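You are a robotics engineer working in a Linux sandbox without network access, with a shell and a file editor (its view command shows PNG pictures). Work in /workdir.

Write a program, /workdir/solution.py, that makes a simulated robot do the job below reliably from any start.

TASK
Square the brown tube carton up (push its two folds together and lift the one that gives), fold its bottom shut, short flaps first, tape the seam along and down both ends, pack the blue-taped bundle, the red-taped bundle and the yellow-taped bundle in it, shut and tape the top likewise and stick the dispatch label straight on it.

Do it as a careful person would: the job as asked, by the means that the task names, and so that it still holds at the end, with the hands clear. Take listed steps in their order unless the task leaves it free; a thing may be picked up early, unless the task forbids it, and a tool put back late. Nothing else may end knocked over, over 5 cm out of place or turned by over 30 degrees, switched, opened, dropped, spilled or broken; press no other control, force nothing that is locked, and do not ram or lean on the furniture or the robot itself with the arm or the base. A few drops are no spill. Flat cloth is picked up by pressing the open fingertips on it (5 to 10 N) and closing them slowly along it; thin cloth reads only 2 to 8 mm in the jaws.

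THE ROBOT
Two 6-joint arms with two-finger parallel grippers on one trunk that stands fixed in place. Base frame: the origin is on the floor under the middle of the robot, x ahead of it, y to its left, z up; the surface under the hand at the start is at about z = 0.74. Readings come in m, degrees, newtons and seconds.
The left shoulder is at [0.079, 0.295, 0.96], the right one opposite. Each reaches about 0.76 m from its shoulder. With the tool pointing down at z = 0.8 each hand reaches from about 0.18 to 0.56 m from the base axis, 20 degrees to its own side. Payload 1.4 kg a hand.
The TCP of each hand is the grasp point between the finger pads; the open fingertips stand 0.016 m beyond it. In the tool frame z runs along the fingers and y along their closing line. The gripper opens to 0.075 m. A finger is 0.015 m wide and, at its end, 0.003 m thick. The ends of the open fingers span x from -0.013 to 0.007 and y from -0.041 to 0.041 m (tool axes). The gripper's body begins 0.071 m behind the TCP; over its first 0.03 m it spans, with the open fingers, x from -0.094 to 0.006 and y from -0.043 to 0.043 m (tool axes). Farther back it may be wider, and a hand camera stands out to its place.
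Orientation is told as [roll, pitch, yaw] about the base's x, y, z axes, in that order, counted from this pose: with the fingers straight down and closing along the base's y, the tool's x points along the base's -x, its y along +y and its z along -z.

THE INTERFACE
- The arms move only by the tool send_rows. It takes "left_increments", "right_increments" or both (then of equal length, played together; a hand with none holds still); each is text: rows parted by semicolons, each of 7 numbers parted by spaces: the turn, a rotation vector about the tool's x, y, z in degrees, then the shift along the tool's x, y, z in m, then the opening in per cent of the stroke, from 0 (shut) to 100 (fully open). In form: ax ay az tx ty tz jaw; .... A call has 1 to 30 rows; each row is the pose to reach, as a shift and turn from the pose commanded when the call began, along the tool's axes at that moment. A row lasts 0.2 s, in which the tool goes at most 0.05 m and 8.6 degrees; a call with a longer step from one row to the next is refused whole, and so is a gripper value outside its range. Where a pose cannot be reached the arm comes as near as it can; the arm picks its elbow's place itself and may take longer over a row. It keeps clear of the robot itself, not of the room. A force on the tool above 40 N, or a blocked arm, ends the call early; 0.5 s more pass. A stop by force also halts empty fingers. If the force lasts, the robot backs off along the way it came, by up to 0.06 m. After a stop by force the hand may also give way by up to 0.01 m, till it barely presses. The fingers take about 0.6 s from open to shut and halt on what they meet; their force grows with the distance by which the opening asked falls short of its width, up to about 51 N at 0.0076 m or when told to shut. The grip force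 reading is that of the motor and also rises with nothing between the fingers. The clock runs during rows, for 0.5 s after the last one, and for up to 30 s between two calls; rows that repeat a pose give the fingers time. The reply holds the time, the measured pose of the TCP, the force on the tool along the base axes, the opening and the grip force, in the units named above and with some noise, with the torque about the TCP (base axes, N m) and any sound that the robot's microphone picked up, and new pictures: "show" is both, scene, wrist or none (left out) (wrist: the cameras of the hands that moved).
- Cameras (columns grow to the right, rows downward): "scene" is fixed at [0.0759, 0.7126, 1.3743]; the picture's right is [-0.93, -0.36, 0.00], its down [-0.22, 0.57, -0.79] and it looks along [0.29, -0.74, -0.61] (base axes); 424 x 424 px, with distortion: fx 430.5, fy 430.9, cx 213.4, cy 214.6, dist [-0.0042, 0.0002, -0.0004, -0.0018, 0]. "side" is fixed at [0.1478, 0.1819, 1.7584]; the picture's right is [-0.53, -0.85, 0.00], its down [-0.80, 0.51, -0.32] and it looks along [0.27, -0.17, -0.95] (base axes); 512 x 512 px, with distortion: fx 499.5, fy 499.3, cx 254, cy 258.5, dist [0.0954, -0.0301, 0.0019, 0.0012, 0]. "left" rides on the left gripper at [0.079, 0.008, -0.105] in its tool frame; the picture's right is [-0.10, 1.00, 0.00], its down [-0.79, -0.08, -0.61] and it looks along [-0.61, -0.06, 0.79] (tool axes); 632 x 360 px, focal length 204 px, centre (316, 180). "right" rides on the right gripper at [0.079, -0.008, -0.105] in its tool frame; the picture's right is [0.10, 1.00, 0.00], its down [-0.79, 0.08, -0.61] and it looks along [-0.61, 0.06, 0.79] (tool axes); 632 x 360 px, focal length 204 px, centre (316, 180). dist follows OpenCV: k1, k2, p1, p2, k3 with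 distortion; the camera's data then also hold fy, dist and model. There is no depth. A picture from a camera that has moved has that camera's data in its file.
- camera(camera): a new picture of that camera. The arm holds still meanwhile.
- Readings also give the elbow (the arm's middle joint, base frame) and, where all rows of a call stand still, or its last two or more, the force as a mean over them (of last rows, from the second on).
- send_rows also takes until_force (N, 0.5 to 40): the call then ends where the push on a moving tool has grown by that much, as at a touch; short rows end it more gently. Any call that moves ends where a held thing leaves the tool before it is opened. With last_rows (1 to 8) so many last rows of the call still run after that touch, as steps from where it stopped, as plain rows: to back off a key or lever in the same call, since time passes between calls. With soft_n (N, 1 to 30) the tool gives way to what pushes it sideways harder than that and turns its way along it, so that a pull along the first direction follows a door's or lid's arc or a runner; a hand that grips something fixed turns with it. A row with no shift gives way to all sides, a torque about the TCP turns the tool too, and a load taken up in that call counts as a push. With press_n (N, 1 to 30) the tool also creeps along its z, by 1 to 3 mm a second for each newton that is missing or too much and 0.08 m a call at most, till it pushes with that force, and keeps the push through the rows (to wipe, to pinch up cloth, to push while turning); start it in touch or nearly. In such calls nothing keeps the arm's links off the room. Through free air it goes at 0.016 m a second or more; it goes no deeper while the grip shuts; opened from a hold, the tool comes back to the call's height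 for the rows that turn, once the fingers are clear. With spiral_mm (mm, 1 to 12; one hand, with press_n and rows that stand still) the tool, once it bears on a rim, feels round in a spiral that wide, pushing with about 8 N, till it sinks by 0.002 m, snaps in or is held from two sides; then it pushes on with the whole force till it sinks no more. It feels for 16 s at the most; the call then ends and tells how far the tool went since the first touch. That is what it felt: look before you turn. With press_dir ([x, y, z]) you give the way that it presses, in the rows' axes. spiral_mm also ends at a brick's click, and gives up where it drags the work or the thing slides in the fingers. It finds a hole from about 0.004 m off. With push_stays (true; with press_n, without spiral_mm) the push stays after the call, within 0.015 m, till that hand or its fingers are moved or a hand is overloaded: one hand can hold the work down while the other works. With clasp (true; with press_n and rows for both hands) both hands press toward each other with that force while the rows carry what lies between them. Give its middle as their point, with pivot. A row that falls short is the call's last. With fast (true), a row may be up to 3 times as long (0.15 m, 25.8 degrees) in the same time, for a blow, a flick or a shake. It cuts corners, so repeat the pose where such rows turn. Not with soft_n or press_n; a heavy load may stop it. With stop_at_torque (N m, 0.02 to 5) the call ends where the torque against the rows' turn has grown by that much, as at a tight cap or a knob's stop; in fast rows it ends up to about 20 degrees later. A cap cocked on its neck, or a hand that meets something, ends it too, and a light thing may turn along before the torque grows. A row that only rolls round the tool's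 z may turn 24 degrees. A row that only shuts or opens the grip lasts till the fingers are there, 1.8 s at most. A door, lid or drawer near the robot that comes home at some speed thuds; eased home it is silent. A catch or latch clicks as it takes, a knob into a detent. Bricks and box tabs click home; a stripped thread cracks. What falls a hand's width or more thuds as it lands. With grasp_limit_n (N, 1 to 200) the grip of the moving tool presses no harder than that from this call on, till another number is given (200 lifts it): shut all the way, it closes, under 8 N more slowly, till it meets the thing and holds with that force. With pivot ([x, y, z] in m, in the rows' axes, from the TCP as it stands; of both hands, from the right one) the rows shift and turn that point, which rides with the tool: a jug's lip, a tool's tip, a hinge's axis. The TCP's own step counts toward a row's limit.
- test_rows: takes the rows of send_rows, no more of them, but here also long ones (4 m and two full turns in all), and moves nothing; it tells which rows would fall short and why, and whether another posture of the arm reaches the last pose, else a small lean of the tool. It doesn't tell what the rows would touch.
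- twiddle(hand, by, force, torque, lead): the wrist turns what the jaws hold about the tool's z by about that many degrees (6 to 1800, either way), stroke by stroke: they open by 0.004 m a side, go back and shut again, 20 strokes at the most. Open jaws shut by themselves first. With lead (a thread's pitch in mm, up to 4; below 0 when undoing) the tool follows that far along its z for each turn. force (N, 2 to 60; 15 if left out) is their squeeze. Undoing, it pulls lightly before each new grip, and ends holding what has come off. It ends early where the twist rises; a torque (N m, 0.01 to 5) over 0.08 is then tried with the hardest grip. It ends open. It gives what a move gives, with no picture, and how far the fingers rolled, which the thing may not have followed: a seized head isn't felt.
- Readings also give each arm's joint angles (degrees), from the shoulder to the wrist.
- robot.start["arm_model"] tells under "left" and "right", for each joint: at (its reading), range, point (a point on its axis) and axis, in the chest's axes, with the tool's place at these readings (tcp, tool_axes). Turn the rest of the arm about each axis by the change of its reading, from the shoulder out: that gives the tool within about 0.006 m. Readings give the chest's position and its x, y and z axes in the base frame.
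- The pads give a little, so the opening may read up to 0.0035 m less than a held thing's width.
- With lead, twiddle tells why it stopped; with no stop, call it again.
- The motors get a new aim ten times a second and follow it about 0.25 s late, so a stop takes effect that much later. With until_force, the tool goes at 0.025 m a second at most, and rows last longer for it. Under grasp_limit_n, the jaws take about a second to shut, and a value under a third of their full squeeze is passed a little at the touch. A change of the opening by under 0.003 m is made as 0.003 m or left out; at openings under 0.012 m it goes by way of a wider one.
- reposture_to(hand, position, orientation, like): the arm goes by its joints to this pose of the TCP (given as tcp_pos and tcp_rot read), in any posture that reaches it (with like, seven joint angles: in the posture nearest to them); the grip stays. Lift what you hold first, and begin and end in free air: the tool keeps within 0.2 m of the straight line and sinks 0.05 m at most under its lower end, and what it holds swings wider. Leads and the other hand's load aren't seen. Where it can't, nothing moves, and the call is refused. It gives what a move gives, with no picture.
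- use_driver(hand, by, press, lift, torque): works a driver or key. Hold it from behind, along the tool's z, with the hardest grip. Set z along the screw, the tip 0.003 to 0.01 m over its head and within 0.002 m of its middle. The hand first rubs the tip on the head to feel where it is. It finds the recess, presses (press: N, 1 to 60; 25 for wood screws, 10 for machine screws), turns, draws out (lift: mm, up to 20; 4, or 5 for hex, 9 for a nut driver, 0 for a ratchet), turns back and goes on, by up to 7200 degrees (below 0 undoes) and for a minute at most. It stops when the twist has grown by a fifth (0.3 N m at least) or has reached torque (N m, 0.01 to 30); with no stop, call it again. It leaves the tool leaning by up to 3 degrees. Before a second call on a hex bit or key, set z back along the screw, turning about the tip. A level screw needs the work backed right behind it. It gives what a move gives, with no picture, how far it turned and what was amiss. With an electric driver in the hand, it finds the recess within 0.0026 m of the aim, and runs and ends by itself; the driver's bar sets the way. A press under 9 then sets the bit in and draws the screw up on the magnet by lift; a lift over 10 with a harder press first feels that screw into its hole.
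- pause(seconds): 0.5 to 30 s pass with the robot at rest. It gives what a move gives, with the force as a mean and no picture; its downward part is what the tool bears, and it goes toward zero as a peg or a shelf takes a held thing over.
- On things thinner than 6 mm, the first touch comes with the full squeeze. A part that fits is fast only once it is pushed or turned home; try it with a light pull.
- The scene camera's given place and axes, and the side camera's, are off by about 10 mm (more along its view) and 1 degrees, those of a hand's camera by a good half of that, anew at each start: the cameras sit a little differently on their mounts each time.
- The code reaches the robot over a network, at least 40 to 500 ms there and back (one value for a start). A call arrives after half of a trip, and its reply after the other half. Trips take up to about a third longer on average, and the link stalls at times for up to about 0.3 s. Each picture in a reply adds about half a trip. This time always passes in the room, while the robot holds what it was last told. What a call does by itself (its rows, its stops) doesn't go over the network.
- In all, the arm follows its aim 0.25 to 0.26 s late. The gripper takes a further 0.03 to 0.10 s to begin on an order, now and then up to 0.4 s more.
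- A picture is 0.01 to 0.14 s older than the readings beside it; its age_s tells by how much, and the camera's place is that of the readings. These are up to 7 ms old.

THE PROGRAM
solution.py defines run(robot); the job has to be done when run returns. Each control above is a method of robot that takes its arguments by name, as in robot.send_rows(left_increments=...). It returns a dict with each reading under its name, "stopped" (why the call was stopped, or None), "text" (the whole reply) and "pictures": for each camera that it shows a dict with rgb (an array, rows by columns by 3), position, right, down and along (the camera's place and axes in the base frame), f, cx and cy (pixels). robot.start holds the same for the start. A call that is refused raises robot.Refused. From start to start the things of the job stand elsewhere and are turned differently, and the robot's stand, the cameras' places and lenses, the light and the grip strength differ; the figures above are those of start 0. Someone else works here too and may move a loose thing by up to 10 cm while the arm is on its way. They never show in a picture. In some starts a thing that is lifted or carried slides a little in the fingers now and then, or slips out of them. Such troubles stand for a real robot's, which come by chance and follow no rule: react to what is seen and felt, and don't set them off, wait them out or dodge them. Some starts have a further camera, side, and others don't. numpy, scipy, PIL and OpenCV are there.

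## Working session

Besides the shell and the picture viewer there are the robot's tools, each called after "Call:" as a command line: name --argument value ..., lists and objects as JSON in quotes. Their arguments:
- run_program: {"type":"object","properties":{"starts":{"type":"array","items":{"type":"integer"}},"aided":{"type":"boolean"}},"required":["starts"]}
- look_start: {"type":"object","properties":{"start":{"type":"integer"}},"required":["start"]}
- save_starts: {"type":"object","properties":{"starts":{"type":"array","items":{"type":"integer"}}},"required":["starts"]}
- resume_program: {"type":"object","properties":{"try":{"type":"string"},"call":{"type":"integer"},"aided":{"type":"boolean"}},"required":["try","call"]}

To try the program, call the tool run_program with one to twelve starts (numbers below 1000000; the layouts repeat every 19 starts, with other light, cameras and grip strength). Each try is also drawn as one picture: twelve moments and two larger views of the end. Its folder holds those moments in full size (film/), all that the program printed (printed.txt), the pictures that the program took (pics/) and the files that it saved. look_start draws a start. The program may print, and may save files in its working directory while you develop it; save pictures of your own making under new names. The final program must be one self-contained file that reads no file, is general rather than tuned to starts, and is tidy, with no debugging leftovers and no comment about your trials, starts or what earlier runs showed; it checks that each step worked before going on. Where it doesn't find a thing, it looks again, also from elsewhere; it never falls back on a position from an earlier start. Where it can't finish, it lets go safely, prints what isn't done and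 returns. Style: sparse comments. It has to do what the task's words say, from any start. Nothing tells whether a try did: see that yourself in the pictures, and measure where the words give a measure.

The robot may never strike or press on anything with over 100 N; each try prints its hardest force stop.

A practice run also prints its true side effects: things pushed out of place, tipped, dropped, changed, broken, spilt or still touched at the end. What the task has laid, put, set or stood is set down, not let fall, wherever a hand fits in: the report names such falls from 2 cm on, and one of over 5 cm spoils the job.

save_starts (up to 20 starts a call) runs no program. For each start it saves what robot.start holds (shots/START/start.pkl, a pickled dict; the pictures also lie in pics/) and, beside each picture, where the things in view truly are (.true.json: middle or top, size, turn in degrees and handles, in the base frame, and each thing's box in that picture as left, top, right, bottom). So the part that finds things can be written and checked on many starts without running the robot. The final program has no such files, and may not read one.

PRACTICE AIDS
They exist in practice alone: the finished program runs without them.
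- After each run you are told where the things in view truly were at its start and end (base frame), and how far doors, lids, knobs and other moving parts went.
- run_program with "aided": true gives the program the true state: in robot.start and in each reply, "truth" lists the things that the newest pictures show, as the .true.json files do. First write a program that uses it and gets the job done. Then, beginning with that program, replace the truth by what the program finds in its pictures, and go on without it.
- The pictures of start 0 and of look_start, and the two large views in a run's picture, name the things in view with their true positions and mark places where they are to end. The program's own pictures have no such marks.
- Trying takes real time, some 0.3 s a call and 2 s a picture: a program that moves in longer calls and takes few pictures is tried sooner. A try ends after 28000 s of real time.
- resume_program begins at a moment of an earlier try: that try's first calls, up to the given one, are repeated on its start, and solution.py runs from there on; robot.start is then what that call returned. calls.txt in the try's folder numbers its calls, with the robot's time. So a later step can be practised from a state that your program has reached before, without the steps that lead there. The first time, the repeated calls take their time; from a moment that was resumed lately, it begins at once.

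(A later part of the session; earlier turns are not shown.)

```bash
cd /workdir && cat src/70_opening.py
```

```text
# ---------------------------------------------------------------- clearing the table

WORK_PLACE = vec(0.38, -0.08, TABLE)


class Clearing(Planner):
    @plan(facing=EITHER, lean=(-10, 0, 55, 12))
    def taking(self, at, bundle, c):
        grip = with_point(TIP, vec(0, 0, 0.011), aim(90 * (1 - sign(c.facing)), c.lean))
        path = (at @ grip).moved(z=column(0.07, 0))
        ease = self.ease(self.stance("left", path, bundle.jaw), without=[bundle.name], avoid=self.boxes["carton"])
        return SimpleNamespace(ease=ease + 6, grip=grip, ready={"left": (path.listed()[0], bundle.jaw)})

    def parking(self, at, bundle, grip):
        """How well a place suits a bundle: for the hand, among the other things, and for being away from the work."""
        box, upright = bundle.boxes(at)[0], with_point(TIP, vec(0, 0, 0.011), aim(90 * (1 - sign(grip.R[1, 1]))))
        hands = [self.ease(self.stance("left", (at @ g).moved(z=column(0.07, 0)), bundle.jaw), without=[bundle.name]) for g in (grip, upright)]
        points = box.points((7, 2, 1))
        remote = np.minimum(norm(points - WORK_PLACE) - 0.53, FLAT.boxes(self.carton.at)[0].distance(points) - 0.16).min(-1)
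        return 2 * least(*hands), 2 * least(self.room(box, [bundle.name]) - 30, self.support(box) - 15), 400 * np.minimum(remote, 0)

    def parking_place(self, bundle, grip):
        """A better place for a bundle, or None."""
        c = search(lambda c: self.parking(spot(c.x, c.y, c.yaw), bundle, grip), 12, 2,
                   x=(0.2, 0.42, 0.6, 2), y=(0.1, 0.7, 0.75, 2), yaw=(-180, 0, 180, 0))
        goal = spot(c.x, c.y, c.yaw)
        (hand, _, remote), (*fits, better) = self.parking(self.at[bundle.name], bundle, grip), self.parking(goal, bundle, grip)
        return goal if min(fits) > 0 and (better > remote + 10 or hand < 20) else None

    def park(self, bundle):
        motion = self.best(self.taking, self.at[bundle.name], bundle)
        goal = self.parking_place(bundle, motion.grip)
        if goal:
            self.lift(bundle, self.taking, bundle, facing=motion.c.facing)
            self.lay(bundle, goal)

    def clear_table(self):
        self.place(Lying(self.at["carton"], 2))
        waiting = sorted(BUNDLES, key=lambda bundle: norm(self.at[bundle.name].p - self.carton.at.p))

        def park_next():
            self.park(waiting[-1])
            waiting.pop()

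        self.persist(lambda: not waiting, park_next, 8)


# ---------------------------------------------------------------- squaring the carton up

FOLD, HINGE, FLAP_EDGE, FORK = vec(-0.123, 0, 0.002), vec(0.12, 0, 0.003), 0.1305, 60


def toward(at, x=0.0, y=0.0, z=0.0):
    return act(at.R, vec(x, y, z))


def on_wall(at, angle, radius, out=0.0, along=0.0):
    """A place on the rising wall of the lying carton."""
    return at @ (HINGE + vec(radius * cos(angle) + out * sin(angle), along, radius * sin(angle) - out * cos(angle)))


def pinch(flap, along, radius, facing, lean):
    return with_point(TIP, flap @ vec(0, along, radius), flap.R @ aim(90 * facing, lean))


class Opening(Clearing):
    cracked, pin_height, right_error, packed = False, 0.0055, 0.0, ()

    @plan(left_along=(-0.04, 0, 0.04, 1), left_yaw=(-150, -45, 60, 1), left_lean=(0, 15, 45),
          right_along=(-0.04, 0, 0.04, 1), right_yaw=(-60, 45, 150, 1), right_lean=(0, 15, 45))
    def sliding(self, carton, goal, c):
        lying = isinstance(carton, Lying)
        places = ((-0.085, 0.008), (0.105, 0.011)) if lying else ((0.09, carton.height + 0.002), (-0.09, carton.height + 0.002))
        turns = aim(c.left_yaw - carton.at.yaw, c.left_lean), aim(c.right_yaw - carton.at.yaw, c.right_lean)
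        tips = {hand: carton.at.blend(goal, column(0, 0.25, 0.5, 0.75, 1)) @ with_point(TIP, vec(x, along, z), R)
                for hand, (x, z), along, R in zip(HANDS, places, (c.left_along, c.right_along), turns)}
        on_way, clear = carton.at.blend(goal, column(0.25, 0.5, 0.75, 1)), 0.04 + lying * WIDTH * sin(carton.corner)
        ease = least(self.ease(*[self.stance(hand, tips[hand].moved(z=column(clear, 0, 0, 0, 0))) for hand in HANDS]),
                     15 * lying + self.room(FLAT.boxes(on_way)[0] if lying else carton.but(at=on_way).bulk()),
                     15 + self.support(Box(on_way, (-0.12, -0.07, 0), (0.12, 0.07, 0))))
        return SimpleNamespace(ease=ease, tips=tips, clear=clear, ready={hand: (tips[hand].listed()[0].moved(z=clear), 0) for hand in HANDS})

    def slide(self, goal):
        """Both hands press on the flat or shut carton and draw it along."""
        m, before = self.prepare(self.sliding, goal), self.carton
        down, pull = (9.0, 4.0) if self.packed else (4.0, 2.2 if isinstance(before, Lying) else 1.4)
        ends = {hand: m.tips[hand].listed() for hand in HANDS}
        self.move(0.05, **{hand: [ends[hand][0].moved(z=0.005), pushing(hand, ends[hand][0], -down * UP)] for hand in HANDS})
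        self.move(0.05, 15, **{hand: pushing(hand, m.tips[hand], pull * unit(ends[hand][-1].p - ends[hand][0].p) - down * UP) for hand in HANDS})
        self.move(0.06, **{hand: [ends[hand][-1], ends[hand][-1].moved(z=m.clear + 0.01)] for hand in HANDS})
        self.place(before.but(at=goal))
        self.review(HANDS, before, *self.guesses())
        self.cracked &= self.carton.corner > 6

    @plan(end=EITHER, pin_at=(-0.07, 0.005, 0.01), pin_turn=(-36, 0, 36, 3), pin_tilt=(7, 9, 10), camera=EITHER, swing=(-30, 0, 30), lean=(36, 44, 54))
    def cracking(self, carton, c):
        at, end, camera = carton.at, sign(c.end), sign(c.camera)
        R = at.R @ rx(-end * c.pin_tilt) @ aim(90 * end + c.pin_turn)
        pin = with_point(vec(0.007, 0, 0.016), at @ vec(c.pin_at, end * FLAP_EDGE, 0), R)
        out = toward(at, y=end)
        finger = TIP - vec(0, camera * 0.2 * STROKE, 0)
        R = at.R @ aim(180 + c.swing, c.lean, 90 * camera)
        angles = column(1, 3, 6, 10, 15, 20, 25, 30)
        lift = with_point(finger, on_wall(at, angles, 0.148, along=end * 0.103) - 0.002 * UP, R)
        inward = np.minimum(angles, 4)
        force = toward(at, -inward * cos(angles) - 2 * sin(angles), 0, 2 * cos(angles) - inward * sin(angles))
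        beside = with_point(finger, on_wall(at, column(0, 0, 15, 30), column(0.195, 0.14, 0.14, 0.14), along=end * 0.103), R)
        risen = carton.but(corner=30)
        left = self.stance("left", Pose(pin.p + out * column(0.015, -0.012, -0.012, -0.012)[..., None], pin.R))
        ease = least(self.ease(left, self.stance("right", beside, 40)), self.ease(left, touch=risen.boxes()) + 8,
                     self.room(Box(at, (-0.124, -0.131, 0), (0.284, 0.131, 0.1))), 15 + self.support(Box(at, (-0.12, -0.07, 0), (0.12, 0.07, 0))))
        start = with_point(finger, at @ vec(0.295, end * 0.103, 0.001), R)
        return SimpleNamespace(ease=ease, pin=pin, out=out, lift=lift, force=force, finger=finger, start=start,
                               ready={"left": (Pose(pin.p + 0.012 * out + 0.035 * UP, pin.R), 0), "right": (start.moved(z=0.03), 40)})

    def crack(self):
        """The left fingertip pins the rim of the lower flap, which stands out a little, while the right lifts the fold."""
        m = self.prepare(self.cracking)
        outside = Pose(m.pin.p + 0.01 * m.out, m.pin.R)
        higher = self.feel_table(left=outside, right=m.start)
        level, near = outside.moved(z=higher["left"] + self.pin_height), vec(0.004, 0.004, 0.0012)
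        self.exact(near, left=level, right=m.start.moved(z=higher["right"] + 0.0035))
        for inward in (0.007, 0.013, 0.019):
            self.exact(near, left=Pose(level.p - inward * m.out, level.R))
        pinned = Pose(self.tool("left").p - 0.003 * UP, m.pin.R)
        pushed = m.out * min(0.0, (pinned.p - m.pin.p) @ m.out + 0.004)
        self.move(0.04, left=pushing("left", pinned.moved(z=-0.002), -3 * UP - 0.3 * m.out))
        rim = self.tool("left").p[2] - outside.p[2] - higher["left"]
        self.pin_height += -0.0015 if rim > 0.005 else 0.0008
        if rim > 0.005:
            self.move(0.05, left=[pinned, m.ready["left"][0]])
            raise Trouble("the fingertip has missed the flap's rim")
        self.move(0.05, left=pushing("left", pinned, -11 * UP - 0.5 * m.out))
        for inward in (0.012, 0.024):
            self.exact(near, right=m.start.moved(*pushed + toward(self.carton.at, -inward, 0, higher["right"] + 0.0025)))
        self.move(0.03, right=pushing("right", m.lift.moved(*pushed + higher["right"] * UP), m.force, m.finger))
        self.move(0.05, left=[pinned, Pose(pinned.p + 0.015 * m.out + 0.012 * UP, pinned.R), m.ready["left"][0].moved(z=0.03)])
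        at = self.carton.at.moved(*pushed)
        away = toward(at, 1)
        top = self.tool("right")
        self.move(0.05, right=[Pose(top.p + 0.03 * away - 0.035 * UP, top.R), m.start.moved(z=0.012), m.start.moved(z=0.05)])
        self.place(self.carton.but(at=at, corner=6))
        self.cracked, self.right_error = True, higher["right"]
        self.review(HANDS)

    @plan(left_tilt=(-25, 0, 25), left_camera=EITHER, right_tilt=(-25, 0, 25), right_camera=EITHER, lean=(25, 30, 35))
    def squaring(self, carton, c):
        at, camera = carton.at, sign(c.right_camera)

        def left(angle, out=0.0):
            R = at.R @ rx(c.left_tilt) @ aim(0, np.interp(angle, (50, 100), (31, 58)), 90 * sign(c.left_camera))
            return with_point(TIP, at @ (FOLD - vec(out, 0, 0)), R)

        R, finger = at.R @ rx(c.right_tilt) @ aim(180, c.lean, 90 * camera), TIP - vec(0, camera * FORK * STROKE / 200, 0)

        def right(angle, out=0.0):
            deep = np.interp(angle, (60, 110), (0.013, 0.022))
            slope = np.maximum(angle, 90 - c.lean)
            fold = on_wall(at, angle, WIDTH, CARD / 2) + (0.002 + self.right_error) * UP
            return with_point(finger, fold + toward(at, out - deep * cos(slope), 0, -deep * sin(slope)), R)

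        angles, outs = column(5, 30, 60, 90, 115), column(0.02, 0, 0, 0, 0)
        ease = least(self.ease(self.stance("left", left(angles, outs)), self.stance("right", right(angles, outs), FORK)),
                     self.ease(self.stance("left", left(115).along(z=-0.08))), self.ease(self.stance("right", right(135), FORK)),
                     self.room(Box(at, (-0.124, -0.131, 0), (0.28, 0.131, 0.1))), self.room(Box(at, (-0.24, -0.131, 0.05), (0.2, 0.131, 0.167))))
        angle = np.maximum(carton.corner, 5)
        return SimpleNamespace(ease=ease, left=left, right=right, finger=finger,
                               ready={"left": (left(angle, 0.018).moved(z=0.03), 0), "right": (right(angle, 0.025).moved(z=0.03), FORK)})

    def square(self):
        """The hands push the two folds together while the right one, forked over its fold, rises; bent well past square, the tube stays so."""
        m = self.prepare(self.squaring)
        at, first = self.carton.at, max(self.carton.corner, 5)
        self.exact(0.002, left=m.left(first, 0.006).moved(z=0.006), right=m.right(first, 0.018))
        self.move(0.05, left=pushing("left", m.left(first, 0.006), -6 * UP))
        at = at.along(-0.006)
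        m = self.squaring(self.carton.but(at=at), m.c)
        angles = column(first, first, *np.arange(first, 90, 5), 90, 95, 100, 105, 110, 115, 118)
        push = np.interp(angles, (15, 30, 45, 60, 80, 90, 118), (12, 9.5, 7.5, 5, 3, 2.5, 1))
        push[:2] *= column(0.25, 0.65)
        right = m.right(angles)
        line = unit(at @ FOLD - right @ m.finger) * push[..., None] + UP * np.interp(angles, (80, 100, 118), (0.5, 0, -3))[..., None]
        backing = -line * vec(0.8, 0.8, 0) - UP * np.interp(angles, (30, 80), (6, 2))[..., None]
        lefts, rights = pushing("left", m.left(angles), backing).listed(), pushing("right", right, line, m.finger).listed()
        half, self.cracked = max(3, int((angles < 48).sum())), False
        try:
            self.move(0.04, left=lefts[:half], right=rights[:half])
            between = (self.tool("right") @ m.finger - self.tool("left") @ TIP) - (right.listed()[half - 1] @ m.finger - at @ FOLD)
            if between @ toward(at, 1) > 0.025:
                raise Trouble("the tube has stayed flat")
            self.move(0.04, left=lefts[half:], right=rights[half:])
        except Trouble:
            self.settle(*HANDS)
            reached = angles[norm(right.p - self.tool("right").p).argmin()]
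            self.move(0.05, right=[m.right(np.linspace(reached, first, 6), 0.008), m.right(first, 0.04), m.right(first, 0.04).moved(z=0.03)])
            raise
        self.move(0.04, right=pushing("right", m.right(118), -4 * UP))
        self.move(0.1, left=m.left(115).along(z=-0.08))
        self.place(self.carton.but(at=at, corner=122))
        self.rest("left")
        angles, down = column(122, 126, 130, 135, 135, 135, 125, 115, 105, 95), column(4, 4, 4, 4, 5, 5, 2.5, 2, 1.5, 0)
        self.move(0.05, right=[pushing("right", m.right(angles), toward(at, 0, 0, -down)), m.right(95, 0.03).moved(z=0.05)])
        self.place(self.carton.but(corner=88))
        self.review(HANDS, *self.guesses())

    def open_up(self):
        x, y, yaw = *self.carton.at.p[:2], self.carton.at.yaw
        begun = self.carton.corner > 15 or self.cracked

        def uses(carton):
            return [(self.squaring, carton)] + ([] if begun else [(self.cracking, carton), (self.grasping, carton.but(corner=88), "right")])

        if self.well_placed(uses, -6 if begun else 12, self.sliding, self.slide, x=(0.25, x, 0.6), y=(-0.25, y, 0.35), yaw=(yaw - 50, yaw, yaw + 50)):
            self.square() if begun else self.crack()

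    def square_up(self):
        self.persist(lambda: self.carton.corner > 68, self.open_up, 10)

    # ------------------------------------------------------------ standing it up

    def upper_pinch(self, carton, bend, c):
        return pinch(carton.flap(1, -bend), c.along, FLAP - 0.035, sign(c.facing), c.lean)

    @plan(facing=EITHER, lean=(-20, 25, 70, 2), along=(-0.06, 0, 0.06, 2), bend=(5, 15, 25))
    def grasping(self, carton, hand, c):
        first = self.upper_pinch(carton, c.bend, c)
        arm = self.stance(hand, first.along(z=column(-0.05, 0)), 70)
        ease = least(self.ease(arm, touch=[carton.leaf(1, -c.bend)]), 8 + self.ease(arm, avoid=[carton.leaf(k) for k in (0, 2, 3)]))
        return SimpleNamespace(ease=ease, first=first)

    @plan(**grasping.ranges, last=(70, 85, 90))
    def standing(self, carton, hand, goal, c):
        goal = goal.turned(rz(180.0 * (np.abs(wrap(goal.yaw - carton.at.yaw - 30)) > 90)))
        grasp = self.grasping(carton, hand, c)
        grip, half = carton.frame.inv() @ self.upper_pinch(carton, 0, c), CARD + WIDTH / 2 * sin(carton.corner)
        foot, end = (carton.frame @ Pose((0, -half, -carton.height), rx(-90))), goal.along(y=-half)

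        def tilted(foot, tilt):
            return foot @ Pose(R=rx(90 - tilt)) @ Pose((0, half, carton.height))

        share = column(*np.linspace(0, 1, 7))
        frames = tilted(foot.blend(end, share).moved(z=0.03), c.bend + share * (c.last - 5 - c.bend))
        tilts = c.last - 10 + column(0, 0.5, 1) * (100 - c.last)
        hinge = carton.frame.inv() @ carton.flap(1, 0)
        landing = tilted(end, tilts) @ hinge.turned(ry(-(tilts - np.minimum(tilts, c.last)))) @ (hinge.inv() @ grip)
        final = tilted(end, 90) @ hinge.turned(ry(c.last - 90)) @ (hinge.inv() @ grip)
        bulk = Box(frames, (-0.13, -half, -carton.height), (0.13, half, FLAP))
        ease = least(grasp.ease, self.ease(self.stance(hand, frames @ grip)), self.ease(self.stance(hand, landing)), self.room(bulk),
                     25 + self.support(Carton(goal).bulk()), self.ease(self.stance(hand, final.along(z=-0.05), 50)))
        return SimpleNamespace(ease=ease, first=grasp.first, carry=frames @ grip, landing=landing, final=final,
                               ready={hand: (grasp.first.along(z=-0.055), 70)})

    def stand(self, hand, goal):
        """Pinches the upper flap, swings the carton upright just clear of the table, and sets it down."""
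        m = self.prepare(self.standing, hand, goal)
        lying = self.carton
        self.move(0.05, **{hand: m.first.moved(z=-0.012)})
        self.move(0.05, jaw={hand: 0}, **{hand: [m.first] * 3})
        if not 0.001 < self.width(hand) < 0.006:
            self.grip(hand, 60)
            raise Trouble("the flap is not in the fingers")
        upright = Carton(goal, min(lying.corner, 90), OPEN, lying.sealed)
        try:
            self.move(0.08, 25, **{hand: pushing(hand, m.carry, UP)})
            self.move(0.05, **{hand: m.landing})
            self.grip(hand, 50)
            self.move(0.06, **{hand: m.final.along(z=-0.05)})
        except Trouble:
            self.withdraw()
        self.place(upright)
        self.review([hand], lying)
```

```bash
cd /workdir && sed -n 1,260p src/80_closing.py
```

```text
# ---------------------------------------------------------------- folding the flaps

FOLDING_SPOTS = dict(x=(0.28, 0.39, 0.58), y=(-0.2, 0.02, 0.25), yaw=(65, 97, 125))
TAPING_SPOTS = dict(x=(0.28, 0.44, 0.62), y=(-0.32, -0.04, 0.25), yaw=(100, 145, 185))


class Folding(Opening):
    @plan(swing=(-20, 0, 20), lean=(66, 72, 76), along=(-0.02, 0, 0.02))
    def creasing(self, carton, k, c):
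        hand, R = "left" if k else "right", carton.wall(k).R @ aim(c.swing, c.lean)

        def edge(angle):
            return with_point(EDGE, carton.flap(k, angle) @ vec(0, c.along, FLAP - 0.002), R)

        arm = self.stance(hand, edge(column(0, 0, 40, 80)).moved(z=column(0.04, 0, 0, 0)))
        ease = least(self.ease(arm), 10 + self.ease(arm, avoid=[*carton.walls(), carton.leaf(1), carton.leaf(3)]))
        return SimpleNamespace(ease=ease, hand=hand, edge=edge, ready={hand: (edge(carton.flaps[k]).moved(z=0.04), 0)})

    def crease(self, k):
        """From across the carton, the fingers' sloping edge bears down on a short flap, which slides inward along it."""
        m = self.prepare(self.creasing, k)
        hand, first = m.hand, self.carton.flaps[k]
        angles = np.linspace(first, 82, 9)
        down = m.edge(angles)
        self.move(0.1, **{hand: m.edge(first).moved(z=0.008)})
        self.move(0.05, **{hand: pushing(hand, down, np.interp(angles - first, (0, 10, 35), (3, 5, 7))[:, None] * down.R[:, 0], EDGE)})
        jammed = norm(self.felt(hand, EDGE)) > 11
        self.move(0.1, **{hand: [m.edge(vec(65, 45, 25)), m.edge(10).moved(z=0.04)]})
        if jammed:
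            self.leaning = {1: -3, 3: -3}
            raise Trouble("a short flap has caught on a long one")
        self.bend(**{OTHER[hand]: 52})
        self.review([hand], *self.guesses())

    def bend(self, **angles):
        self.place(self.carton.but(flaps=[angles.get(name, angle) for name, angle in zip(SIDES, self.carton.flaps)]))

    # ------------------------------------------------------------ the long flaps, pinched

    def pinching(self, carton, k, hand, c, last):
        side, first = 1 if (k == 3) == (hand == "left") else -1, carton.flaps[k]

        def grip(angle, at=carton.at):
            return pinch(carton.but(at=at).flap(k, angle), side * c.along, 0.058, -side, c.lean)

        arm = self.stance(hand, grip(first + column(0, 0, 0.5, 1) * (last - first)).along(z=column(-0.045, 0, 0, 0)), 20)
        ease = self.ease(arm, avoid=[carton.leaf(4 - k)], touch=[*carton.walls(), carton.leaf(0), carton.leaf(2)])
        return SimpleNamespace(ease=ease, k=k, hand=hand, grip=grip, ready={hand: (grip(first).along(z=-0.045), 40)})

    def roll(self, m, angles, down):
        self.move(0.05, 20, **{m.hand: pushing(m.hand, m.grip(vec(*angles), self.carton.at), -np.reshape(down, (-1, 1)) * UP)})
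        if not 0.001 < self.width(m.hand) < 0.008:
            raise Trouble("the flap is not in the fingers")

    def nip(self, m):
        self.move(0.06, **{m.hand: m.grip(self.carton.flaps[m.k])})
        self.grip(m.hand, 0)
        self.roll(m, [self.carton.flaps[m.k]], 0)

    def leave(self, m, angle):
        pose = m.grip(angle, self.carton.at)
        self.move(0.05, 20, **{m.hand: pose})
        self.grip(m.hand, 30)
        self.move(0.08, **{m.hand: pose.along(z=-0.045)})
        self.bend(**{SIDES[m.k]: angle})
        self.review([m.hand], *self.guesses())

    @plan(lean=(40, 74, 95), along=(0.07, 0.088, 0.1), swing=(-8, 0, 18), last=(56, 75, 75))
    def trapping(self, carton, c):
        def across(angle, lean, out=0.0):
            return with_point(LENS, carton.flap(2, angle).moved(z=CARD) @ vec(0.002 + out, -0.015, 0.058), carton.frame.R @ aim(c.swing, lean))

        m = self.pinching(carton, 3, "left", c, c.last)
        m.across, m.away = across, across(90, 46).moved(*np.moveaxis(toward(carton.at, column(0, -0.05), column(0.015, 0.03), column(0.03, 0.1)), -1, 0))
        right = self.stance("right", across(column(40, 70, 100, 100), column(72, 78, 40, 40), column(0.035, 0, 0, 0)))
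        m.ease = least(m.ease, 8 + self.ease(self.stance("left", m.grip(column(0, 0, 0, 40))), right), self.ease(self.stance("right", m.away)))
        m.ready["right"] = (across(carton.flaps[2] - 8, 72, 0.03), 0)
        return m

    def trap(self):
        """The right hand holds both short flaps down, with its tip and its camera, while the left rolls the far flap over them."""
        m = self.prepare(self.trapping)
        self.nip(m)
        angles, leans, forces = np.array([(40, 72, 0), (55, 75, 3), (70, 78, 4), (85, 78, 4), (90, 62, 4), (95, 46, 5), (100, 40, 5)], float).T
        self.move(0.05, 20, right=pushing("right", m.across(angles, leans), -forces[:, None] * self.carton.flap(2, angles).R[..., 0], LENS))
        self.roll(m, np.linspace(self.carton.flaps[3], 40, 5), 7)
        self.move(0.1, right=m.away)
        self.roll(m, (*np.linspace(48, m.c.last, 4), m.c.last, 50, 42), (7, 8, 9, 9, 9, 5, 2.5))
        self.bend(left=86, right=86)
        self.leave(m, 32)

    @plan(lean=(20, 74, 95), along=(0.04, 0.088, 0.1), last=(56, 68, 68))
    def rolling(self, carton, k, hand, c):
        return self.pinching(carton, k, hand, c, c.last)

    def roll_in(self, k, hand):
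        m = self.prepare(self.rolling, k, hand)
        self.nip(m)
        self.roll(m, (*np.linspace(self.carton.flaps[k], m.c.last, 8), m.c.last, 50, 40), (6, 8, *[9] * 7, 5, 2))
        self.leave(m, 30)

    @plan(lean=(-10, 45, 85), along=(-0.02, 0.05, 0.09))
    def spreading(self, carton, k, hand, c):
        m = self.pinching(carton, k, hand, c, -30)
        arm = self.stance(hand, m.grip(carton.flaps[k]).along(z=column(-0.045, -0.02, 0)), 40)
        m.ease = least(m.ease, self.ease(arm, avoid=[carton.leaf(0), carton.leaf(2)]))
        return m

    def spread(self, k, hand):
        """Bends a long flap outward, out of the short flaps' way."""
        m = self.prepare(self.spreading, k, hand)
        self.leaning[k] += 5
        self.nip(m)
        self.roll(m, (0, -10, -20, -30, -30, -15), (3, 5, 7, 7, 7, 3))
        self.leave(m, -5)

    @plan(lean=(10, 74, 95), along=(0.03, 0.088, 0.1))
    def hauling(self, carton, k, hand, goal, c):
        angle = 48 * (carton.flaps[k] > 15)
        m, on_way = self.pinching(carton, k, hand, c, angle), carton.but(at=carton.at.blend(goal, column(0.25, 0.5, 0.75, 1)))
        arms = self.stance(hand, m.grip(angle, on_way.at)), self.stance(hand, m.grip(carton.flaps[k], goal).along(z=column(0, -0.045)), 30)
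        m.ease, m.angle = least(m.ease, *map(self.ease, arms), self.room(on_way.bulk(0.06)), self.support(on_way.bulk()) + 25), angle
        return m

    def haul(self, k, hand, goal):
        """Takes the carton along by a flap; an open tube would be drawn askew, so it is carried."""
        m = self.prepare(self.hauling, k, hand, goal)
        lifted = not m.angle and not self.carton.sealed
        self.nip(m)
        for _ in range(3):
            at = self.carton.at
            far, turned = at.gap(goal)
            if far < 0.008 and turned < 2.5:
                break
            pull = 5.0 * self.carton.sealed * unit(goal.p - at.p) * min(1.0, far / 0.01) + (1.0 if lifted else -2.5) * UP
            on_way = m.grip(m.angle, at.blend(goal, np.linspace(0, 1, 9))).moved(z=0.015 * lifted)
            self.move(0.06, 20, **{hand: pushing(hand, on_way, pull)})
            self.place(self.carton.but(at=goal))
            self.roll(m, [m.angle], 0 if lifted else 2.5)
            grip, tool, angle = goal.inv() @ m.grip(m.angle, goal), self.tool(hand), self.carton.flaps[k]
            yaw = (tool @ grip.inv()).yaw
            self.place(self.carton.but(at=spot(*(tool.p - rz(yaw) @ grip.p)[:2], yaw)))
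            self.bend(**{SIDES[k]: m.angle})
            if not self.inspect([hand], 1.5):
                raise Trouble("the carton has not followed")
            self.bend(**{SIDES[k]: angle})
        self.leave(m, self.carton.flaps[k])

    def stands_well(self, uses, enough=5, **ranges):
        """Tells whether the open carton's spot suits these uses; if not, hauls it to a better one."""
        eases = {(k, hand): self.best(self.hauling, self.carton, k, hand, self.carton.at).ease for k in (3, 1) for hand in HANDS}
        k, hand = (3, "left") if eases[3, "left"] > 5 else max(eases, key=eases.get)
        return self.well_placed(uses, enough, self.hauling, self.haul, k, hand, **ranges)

    @plan(along=(-0.06, 0, 0.06, 2), left_swing=(-88, 45, 88, 1), right_swing=(-88, 45, 88, 1), left_lean=(15, 40, 70), right_lean=(15, 40, 70))
    def flattening(self, carton, c):
        def tip(hand, share, out=0.0):
            k, along, R = (3, c.along, aim(180 + c.left_swing, c.left_lean)) if hand == "left" else (1, -c.along, aim(180 + c.right_swing, c.right_lean))
            flap = carton.flap(k, carton.flaps[k] + share * (90 - carton.flaps[k]))
            return with_point(TIP, flap @ vec(0.005 + out, along, 0.052), carton.wall(k).R @ R), -flap.R[..., 0]

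        arms = [self.stance(hand, tip(hand, column(0, 0, 1), column(0.025, 0, 0))[0]) for hand in HANDS]
        return SimpleNamespace(ease=self.ease(*arms, touch=carton.boxes()), tip=tip, ready={hand: (tip(hand, 0, 0.025)[0], 0) for hand in HANDS})

    def flatten(self):
        """Pressed right down from both sides at once, the long flaps spring back less far."""
        m = self.prepare(self.flattening)
        shares, forces = column(0, 0.2, 0.4, 0.6, 0.8, 1, 1, 1, 0.7, 0.45, 0.3), column(0, 2.5, 5, 7, 8, 10, 13, 13, 5, 1.5, 0)
        paths = {hand: m.tip(hand, shares) for hand in HANDS}
        self.move(0.05, **{hand: [pushing(hand, pose, forces[..., None] * inward), m.tip(hand, 0.3, 0.035)[0]] for hand, (pose, inward) in paths.items()})
        self.bend(near=50, far=50)
        self.review(HANDS, *self.guesses())

    def folding_uses(self, carton):
        creased = carton.but(at=carton.at.turned(rz(0 if carton.sealed else -5)), flaps=CREASED)
        return [(self.creasing, carton, 2), (self.creasing, carton, 0), (self.trapping, creased)]


# ---------------------------------------------------------------- taping

NOSE = ROLLER + GUN_MIDDLE * UP
GUN_UPRIGHT = np.array([[-1.0, 0, 0], [0, 0, 1], [0, 1, 0]])

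# Where the roller's axis is when it touches an end wall or the top, and how far down the ends it goes.
END, TOP, LOWEST = LENGTH / 2 + CARD + 0.012, CARD / 2 + 0.012, -0.058

# The roller's way: place along the seam, height, the gun's tilt, and the push along and down. It rounds the edges lightly.
ONTO_THE_END = [(-END - 0.015, LOWEST, 75, 0, 0), (-END, LOWEST, 75, 1, 0), (-END, LOWEST, 75, 5.2, 0), (-END, -0.033, 75, 5.2, 0)]
OFF_THE_END = [(-END, -0.033, 75, 1, 0), (-END - 0.015, -0.033, 75, 0, 0)]
UP_THE_END = [(-END, -0.015, 75, 5.2, 0)]
ONTO_THE_TOP = [(-END, -0.014, 75, 1, 0), (-END, 0.009, 75, 0, 0), (-0.128, TOP + 0.004, 75, 0, 0), (-0.114, TOP + 0.004, 74, 0, 0),
                (-0.11, TOP, 73, 0, 1), (-0.105, TOP, 73, 0, 7.5), (-0.065, TOP, 72, 0, 7.5), (-0.025, TOP, 70, 0, 7.5)]
ALONG_THE_TOP = [(0.02, TOP, 60, 0, 7.5), (0.06, TOP, 48, 0, 7.5), (0.095, TOP, 38, 0, 7.5)]
OVER_THE_EDGE = [(0.109, TOP, 35, 0, 7), (0.109, TOP, 35, 0, 1), (0.133, TOP + 0.002, 32, 0, 0), (END + 0.008, 0.004, 30, 0, 0), (END + 0.008, -0.012, 30, 0, 0)]
ROUND_THE_EDGE = [(END, -0.012, 30, -1, 0), (END, -0.014, 30, -5.7, 0), (END, -0.026, 30, -5.7, 0)]
DOWN_THE_END = [(END, LOWEST, 30, -5.7, 0)]
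CUTTING = [(END, LOWEST, tilt, -5, 0) for tilt in (44, 52, 58, 64)]

# The left fingers gather the long flaps: their height, their push and their opening.
GATHERING = [(0.062, 0, 100), (0.045, 6, 100), (0.035, 9, 75), (0.025, 11, 58), (0.015, 11, 45), (0.008, 11, 35)]
GUN_SPOTS = dict(x=(0.22, 0.75), y=(-0.65, 0.0), yaw=(-60, 150))
GUN_LEANS = (-18, -9, 0, 10)


def gun_grip(backward, lean, along=-0.061):
    return Pose(vec(along, -0.017, GUN_MIDDLE - 0.006), aim(180 * backward, lean))


class Taping(Folding):
    @plan(along=(-0.14, -0.075, -0.07, 8), lean=(-10, 10, 50))
    def turning(self, at, goal, c):
        grip, on_way = gun_grip(False, c.lean, c.along), at.blend(goal, column(0, 0, 0.33, 0.66, 1, 1))
        arm = self.stance("right", on_way.moved(z=column(0.05, 0, 0, 0, 0, 0.05)) @ grip, GUN.jaw)
        boxes = GUN.boxes(at.blend(goal, column(0.33, 0.66, 1)))
        clear = [8 + 1000 * self.carton.bulk(FLAP).distance(box.points((3, 2, 1))).min(-1) for box in boxes]
        ease = least(self.ease(arm, avoid=self.boxes["carton"], without=[GUN.name]) + 5, *clear, *[self.room(box, [GUN.name]) for box in boxes],
                     self.support(Box(on_way, (-0.03, -0.04, 0), (0.09, 0.05, 0))),
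                     2 * self.stance("right", at @ grip, GUN.jaw).gap(Box(at, (-0.02, -0.043, 0), (0.09, 0.064, 0.056))) - 6)
        return SimpleNamespace(ease=ease, grip=grip, ready={"right": ((at @ grip).moved(z=0.05), GUN.jaw)})

    @plan(lean=(GUN_LEANS[0], 0, GUN_LEANS[-1]))
    def wielding(self, at, later, c):
        grip = gun_grip(True, c.lean)
        arm = self.stance("right", at.moved(z=column(0.08, 0)) @ grip, GUN.jaw)
        ease = least(self.ease(arm, avoid=self.boxes["carton"], without=[GUN.name]), np.interp(c.lean, GUN_LEANS, later))
        return SimpleNamespace(ease=ease, grip=grip, ready={"right": ((at @ grip).moved(z=0.06), GUN.jaw)})

    def turn_gun(self, goal):
        """Draws the gun along the table by its handle."""
        grip = self.grasp(GUN, self.turning, goal).grip
        at = self.at[GUN.name]
        self.hold("right", grip, GUN.balls, GUN.weight / 3)
        self.move(0.05, 20, right=at.blend(goal, np.linspace(0, 1, 5)) @ grip)
        self.hold("right")
        self.exact(0.003, right=goal @ grip)
        self.lay(GUN, goal)

    def gun_spot(self, uses, yaw):
        wished = (*self.at[GUN.name].p[:2], yaw)
        return self.best_spot(uses, **{name: (low, wish, high) for (name, (low, high)), wish in zip(GUN_SPOTS.items(), wished)})

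    def bring_gun(self, goal):
        """Where one draw will not do, it takes two."""
        at = self.at[GUN.name]
        direct = self.best(self.turning, at, goal).ease
        if direct < 0:
            halfway, ease = self.gun_spot(lambda via: [(self.turning, at, via), (self.turning, via, goal)], at.yaw)
            if ease > direct + 3:
                self.turn_gun(halfway)
        self.turn_gun(goal)

    def take_gun(self):
        """Taping needs the hand the other way round on the handle than the gun's place allows, so it is turned first."""
        at, later = self.at[GUN.name], [self.best(self.taping, self.carton, lean=lean).ease for lean in GUN_LEANS]
        ease = self.best(self.wielding, at, later).ease
        if ease < min(6, max(later) - 4):
            goal, better = self.gun_spot(lambda goal: [(self.turning, at, goal), (self.wielding, goal, later)], 65)
            if better < 0:
```

```bash
cd /workdir && sed -n 261,440p src/80_closing.py
```

```text
                goal, better = self.gun_spot(lambda goal: [(self.turning, goal, goal), (self.wielding, goal, later)], 65)
            if better > ease + 4:
                self.bring_gun(goal)
        self.lift(GUN, self.wielding, later)

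    @plan(lean=(-12, 0, 12), astride_at=(0.05, 0.06, 0.085), astride_swing=(-25, 0, 25), astride_lean=(30, 40, 72),
          aside_at=(-0.05, 0.01, 0.04), aside_off=(0.02, 0.02, 0.045), aside_swing=(-25, 30, 85), aside_lean=(15, 35, 72))
    def taping(self, carton, c):
        frame, grip = carton.frame, self.grips.get(GUN.name) or gun_grip(True, c.lean)
        usual = self.grips.get(GUN.name) or gun_grip(True, np.mean(c.lean))
        held = np.column_stack([usual.inv() @ GUN.balls[:, :3], GUN.balls[:, 3]])

        def gun(x, z, tilt, y=0.0):
            return frame @ with_point(NOSE, vec(x, y, np.maximum(z, LOWEST + 0.006 * carton.sealed)), ry(-np.asarray(tilt)) @ GUN_UPRIGHT) @ grip

        def astride(z):
            off_middle = FLAP * (sin(carton.flaps[3]) - sin(carton.flaps[1])) / 2 * np.clip(z / 0.045, 0, 1)
            return frame @ with_point(TIP, vec(c.astride_at, off_middle, z), aim(180 + c.astride_swing, c.astride_lean))

        def aside(z, out=0.0):
            return frame @ with_point(TIP, vec(c.aside_at, -np.maximum(c.aside_off, out), z), aim(90 + c.aside_swing, c.aside_lean))

        def orders_apart(holding, way):
            x, z, tilt, along, down = [column(*values) for values in zip(*way)]
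            right = strained("right", solve("right", gun(x, z, tilt))[0], toward(carton.at, along, 0, -down), usual.inv() @ NOSE)
            return Stance("right", right, 29).apart(Stance("left", strained("left", solve("left", holding)[0], -column(8, 16)[..., None, None] * UP), 35))

        early = self.stance("right", gun(column(-0.175, -END, -0.122, -0.03), column(0, LOWEST, TOP, TOP), column(75, 75, 72, 70)), 29, held)
        late = self.stance("right", gun(column(-0.03, 0.04, 0.1, END, END, END + 0.035), column(TOP, TOP, TOP, LOWEST, LOWEST, -0.05), column(70, 55, 35, 30, 57, 57)), 29, held)
        ease = least(self.ease(early, self.stance("left", astride(column(0.09, 0.005, 0.005, 0.03)), 50)),
                     self.ease(late, self.stance("left", aside(column(0.04, 0.04, 0, 0, 0, 0), column(0.085, 0.085, 0, 0, 0, 0)))),
                     *orders_apart(astride(0.005), ONTO_THE_END[-1:] + ONTO_THE_TOP[-1:]),
                     *orders_apart(aside(0), OVER_THE_EDGE[:2] + ROUND_THE_EDGE[1:2] + DOWN_THE_END + CUTTING[1:2]))
        return SimpleNamespace(ease=ease, gun=gun, astride=astride, aside=aside, roller=grip.inv() @ NOSE,
                               ready={"right": (gun(-0.175, 0, 75), 0), "left": (astride(0.09), 100)})

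    def pressed(self, m, way):
        x, z, tilt, along, down = np.array(way, float).T
        y = np.where(np.hypot(along, down) > 2, *self.trim[::-1]) - self.off_seam
        return pushing("right", m.gun(x, z, tilt, y), toward(self.carton.at, self.firmness * along, 0, -down), m.roller)

    def draw(self, m, way, speed=0.035):
        """Leads the roller along a way, steering out its sideways error. Gives the sounds: tape rips as it is laid, and snaps when cut or torn.

        An uncut strip would drag the carton along, so a stop does not end the way."""
        self.sounds = []
        for k, step in enumerate(way):
            hold = norm(self.felt("left"))
            try:
                self.move(speed, 15, right=self.pressed(m, [step]))
            except Trouble:
                self.stops += 1
                if self.stops > 4 or not self.holds(GUN):
                    raise
                self.settle(*HANDS)
                if hold > 3:
                    self.bear_down("left", max(3, 0.8 * hold), self.pressed(m, way[k:]))
                continue
            error = (self.carton.frame.inv() @ self.tool("right") @ m.roller)[1] + self.off_seam
            self.trim[int(np.hypot(*step[3:]) > 2)] -= np.clip(0.6 * error, -0.006, 0.006)
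        return self.sounds

    def sight_gun(self):
        """How far to the side of its reckoned place the left camera, looking along the seam, sees the gun."""
        views, gun, frame = self.views_of_load("right", "left"), self.tool("right") @ self.grips[GUN.name].inv(), self.carton.frame
        roll = adjust(lambda v: GUN.shapes(gun.moved(*v)), np.zeros(3), (0.008,) * 3, views, (14, 7, 4, 3))
        seam = frame.inv() @ self.fit(self.carton, views, 1, (8, 5, 3)).carton.frame @ vec(-END, 0, 0)
        return np.clip(roll.values @ frame.R[:, 1] - seam[1], -0.012, 0.012) if roll.matched > 12 else 0.0

    def follow(self, m, axis, touched):
        """Takes the carton to be where the roller touches it: it may have slid, and the reckoning is a little off."""
        error = (self.carton.frame.inv() @ self.tool("right") @ m.roller)[axis] - touched
        self.place(self.carton.but(at=self.carton.at.along(*np.clip(error, -0.012, (0.05, 0, 0.012)) * np.eye(3)[axis])))
        return self.suited(self.taping, self.carton, m.c)

    def straddle(self, step, *given, **paths):
        """A step of the left hand is tried twice: the flaps may slip out from between its fingers, which stops a move but does no harm."""
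        try:
            step(*given, **paths)
        except Trouble:
            self.settle("left")
            step(*given, **paths)

    def tape(self):
        """The left hand holds the long flaps down, then the carton, while the right draws the gun up, along and down."""
        self.take_gun()
        self.lay_tape()

    def start_strip(self, m):
        """The tape takes only where the roller is well in line with the seam."""
        seen = self.off_seam
        for self.off_seam in (seen, seen + 0.009, seen - 0.009):
            sounds = self.draw(m, ONTO_THE_END[:2]) + self.draw(m, ONTO_THE_END[2:], 0.022)
            if "rip" in sounds:
                return sounds
            self.draw(m, OFF_THE_END)
        self.firmness = min(1.3, self.firmness + 0.1)
        raise Trouble("the tape does not take")

    def lay_tape(self):
        m, hold = self.prepare(self.taping), 14 if self.carton.sealed else 20
        self.check_grip(GUN)
        m = self.suited(self.taping, self.carton, m.c)
        self.off_seam, self.trim, self.stops = self.sight_gun(), np.zeros(2), 0
        for z, down, jaw in GATHERING if min(self.carton.flaps[1::2]) < 78 else [(0.012, 0, 35), (0.003, 5, 35)]:
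            self.straddle(self.move, 0.05, jaw={"left": jaw}, left=pushing("left", m.astride(z), -down * UP))
        self.straddle(self.bear_down, "left", hold, self.pressed(m, ONTO_THE_END))
        foot, up = self.start_strip(m), self.draw(m, UP_THE_END, 0.02)
        m = self.follow(m, 0, -END)
        top = self.draw(m, ONTO_THE_TOP[:1])
        self.straddle(self.bear_down, "left", 12, self.pressed(m, ONTO_THE_TOP))
        top += self.draw(m, ONTO_THE_TOP[1:])
        self.straddle(self.move, 0.1, left=[m.astride(0.01), m.astride(0.05)])
        self.straddle(self.move, 0.15, jaw={"left": 0}, left=m.aside(0.04, 0.085))
        self.place(self.carton.but(flaps=SHUT))
        self.inspect(["left"])
        top += self.draw(self.suited(self.taping, self.carton, m.c), ALONG_THE_TOP)
        m = self.follow(m, 2, TOP)
        self.straddle(self.move, 0.1, left=[m.aside(0.025), m.aside(0.008), pushing("left", m.aside(0.002), -4 * UP)])
        self.straddle(self.bear_down, "left", hold, self.pressed(m, OVER_THE_EDGE + ROUND_THE_EDGE + DOWN_THE_END + CUTTING))
        top += self.draw(m, OVER_THE_EDGE)
        down, tail = self.draw(m, ROUND_THE_EDGE, 0.03), self.draw(m, DOWN_THE_END, 0.02)
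        cut = any("snap" in self.draw(m, [step]) for step in CUTTING)
        self.draw(m, [(END, LOWEST, 52, 0, 0), (END + 0.035, LOWEST + 0.01, 57, 0, 0)])
        self.move(0.2, left=[m.aside(0.005), m.aside(0.05)])
        self.place(self.carton.but(at=spot(*self.carton.at.p[:2], self.carton.at.yaw)))
        laid = [part.count("rip") >= pieces for part, pieces in ((foot + up, 2), (top, 8), (down + tail, 2))]
        self.strip_whole = cut and all(laid) and "snap" not in up + top + down
        self.rest("left")
        self.lay(GUN, self.at[GUN.name])
        self.review(["left"], *self.guesses())
        if not self.taped():
            self.firmness = min(1.3, self.firmness + 0.1)
            raise Trouble("the tape does not run along the seam and down both ends")

    def taped(self):
        return self.strip_whole and min(self.carton.flaps) > 78

    def shut(self):
        left, near, right, far = self.carton.flaps
        if min(left, right) < 70:
            k = 2 if right < 25 else 0 if left < 25 else None
            leaning = [n for n, allowed in self.leaning.items() if self.carton.flaps[n] > allowed]
            if k is not None and leaning and max(near, far) < 25:
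                hand = max(HANDS, key=lambda hand: self.best(self.spreading, self.carton, leaning[0], hand).ease)
                if self.stands_well(lambda carton: [(self.spreading, carton, leaning[0], hand)], 0, **FOLDING_SPOTS):
                    self.spread(leaning[0], hand)
            elif k is not None and far < 15:
                if self.stands_well(lambda carton: [(self.creasing, carton, k)], 0, **FOLDING_SPOTS):
                    self.crease(k)
            elif self.stands_well(lambda carton: [(self.trapping, carton)], 2, **FOLDING_SPOTS):
                self.trap()
        elif min(near, far) < 15:
            k = 1 if near < far else 3
            hand = max(HANDS, key=lambda hand: self.best(self.rolling, self.carton, k, hand).ease)
            if self.stands_well(lambda carton: [(self.rolling, carton, k, hand)], 2, **FOLDING_SPOTS):
                self.roll_in(k, hand)
        elif self.stands_well(lambda carton: [(self.taping, carton), (self.flattening, carton)], 5, **TAPING_SPOTS):
            self.flatten() if sin(near) + sin(far) < 1.38 else self.tape()

    def folding_spot(self, lying, hand, *more):
        def uses(at):
            upright = Carton(at, 90, OPEN, lying.sealed)
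            return [*self.folding_uses(upright), (self.standing, lying, hand, at), *[(method, upright) for method in more]]

        return self.best_spot(uses, **FOLDING_SPOTS)

    def raise_up(self, *more):
        if self.carton.corner < 68:
            return self.open_up()
        hand = "right" if self.best(self.grasping, self.carton, "right").ease > 5 else max(HANDS, key=lambda hand: self.best(self.grasping, self.carton, hand).ease)
        self.stand(hand, self.folding_spot(self.carton, hand, *more)[0])

    def stand_up(self, *more):
        self.persist(lambda: not isinstance(self.carton, Lying), lambda: self.raise_up(*more))

    def close(self):
        self.strip_whole, self.firmness = False, 1.1 if self.carton.sealed else 1.0
        self.leaning = dict.fromkeys((1, 3), 6.5 if self.carton.sealed else 3.4)
        self.persist(self.taped, self.shut, 8)
```

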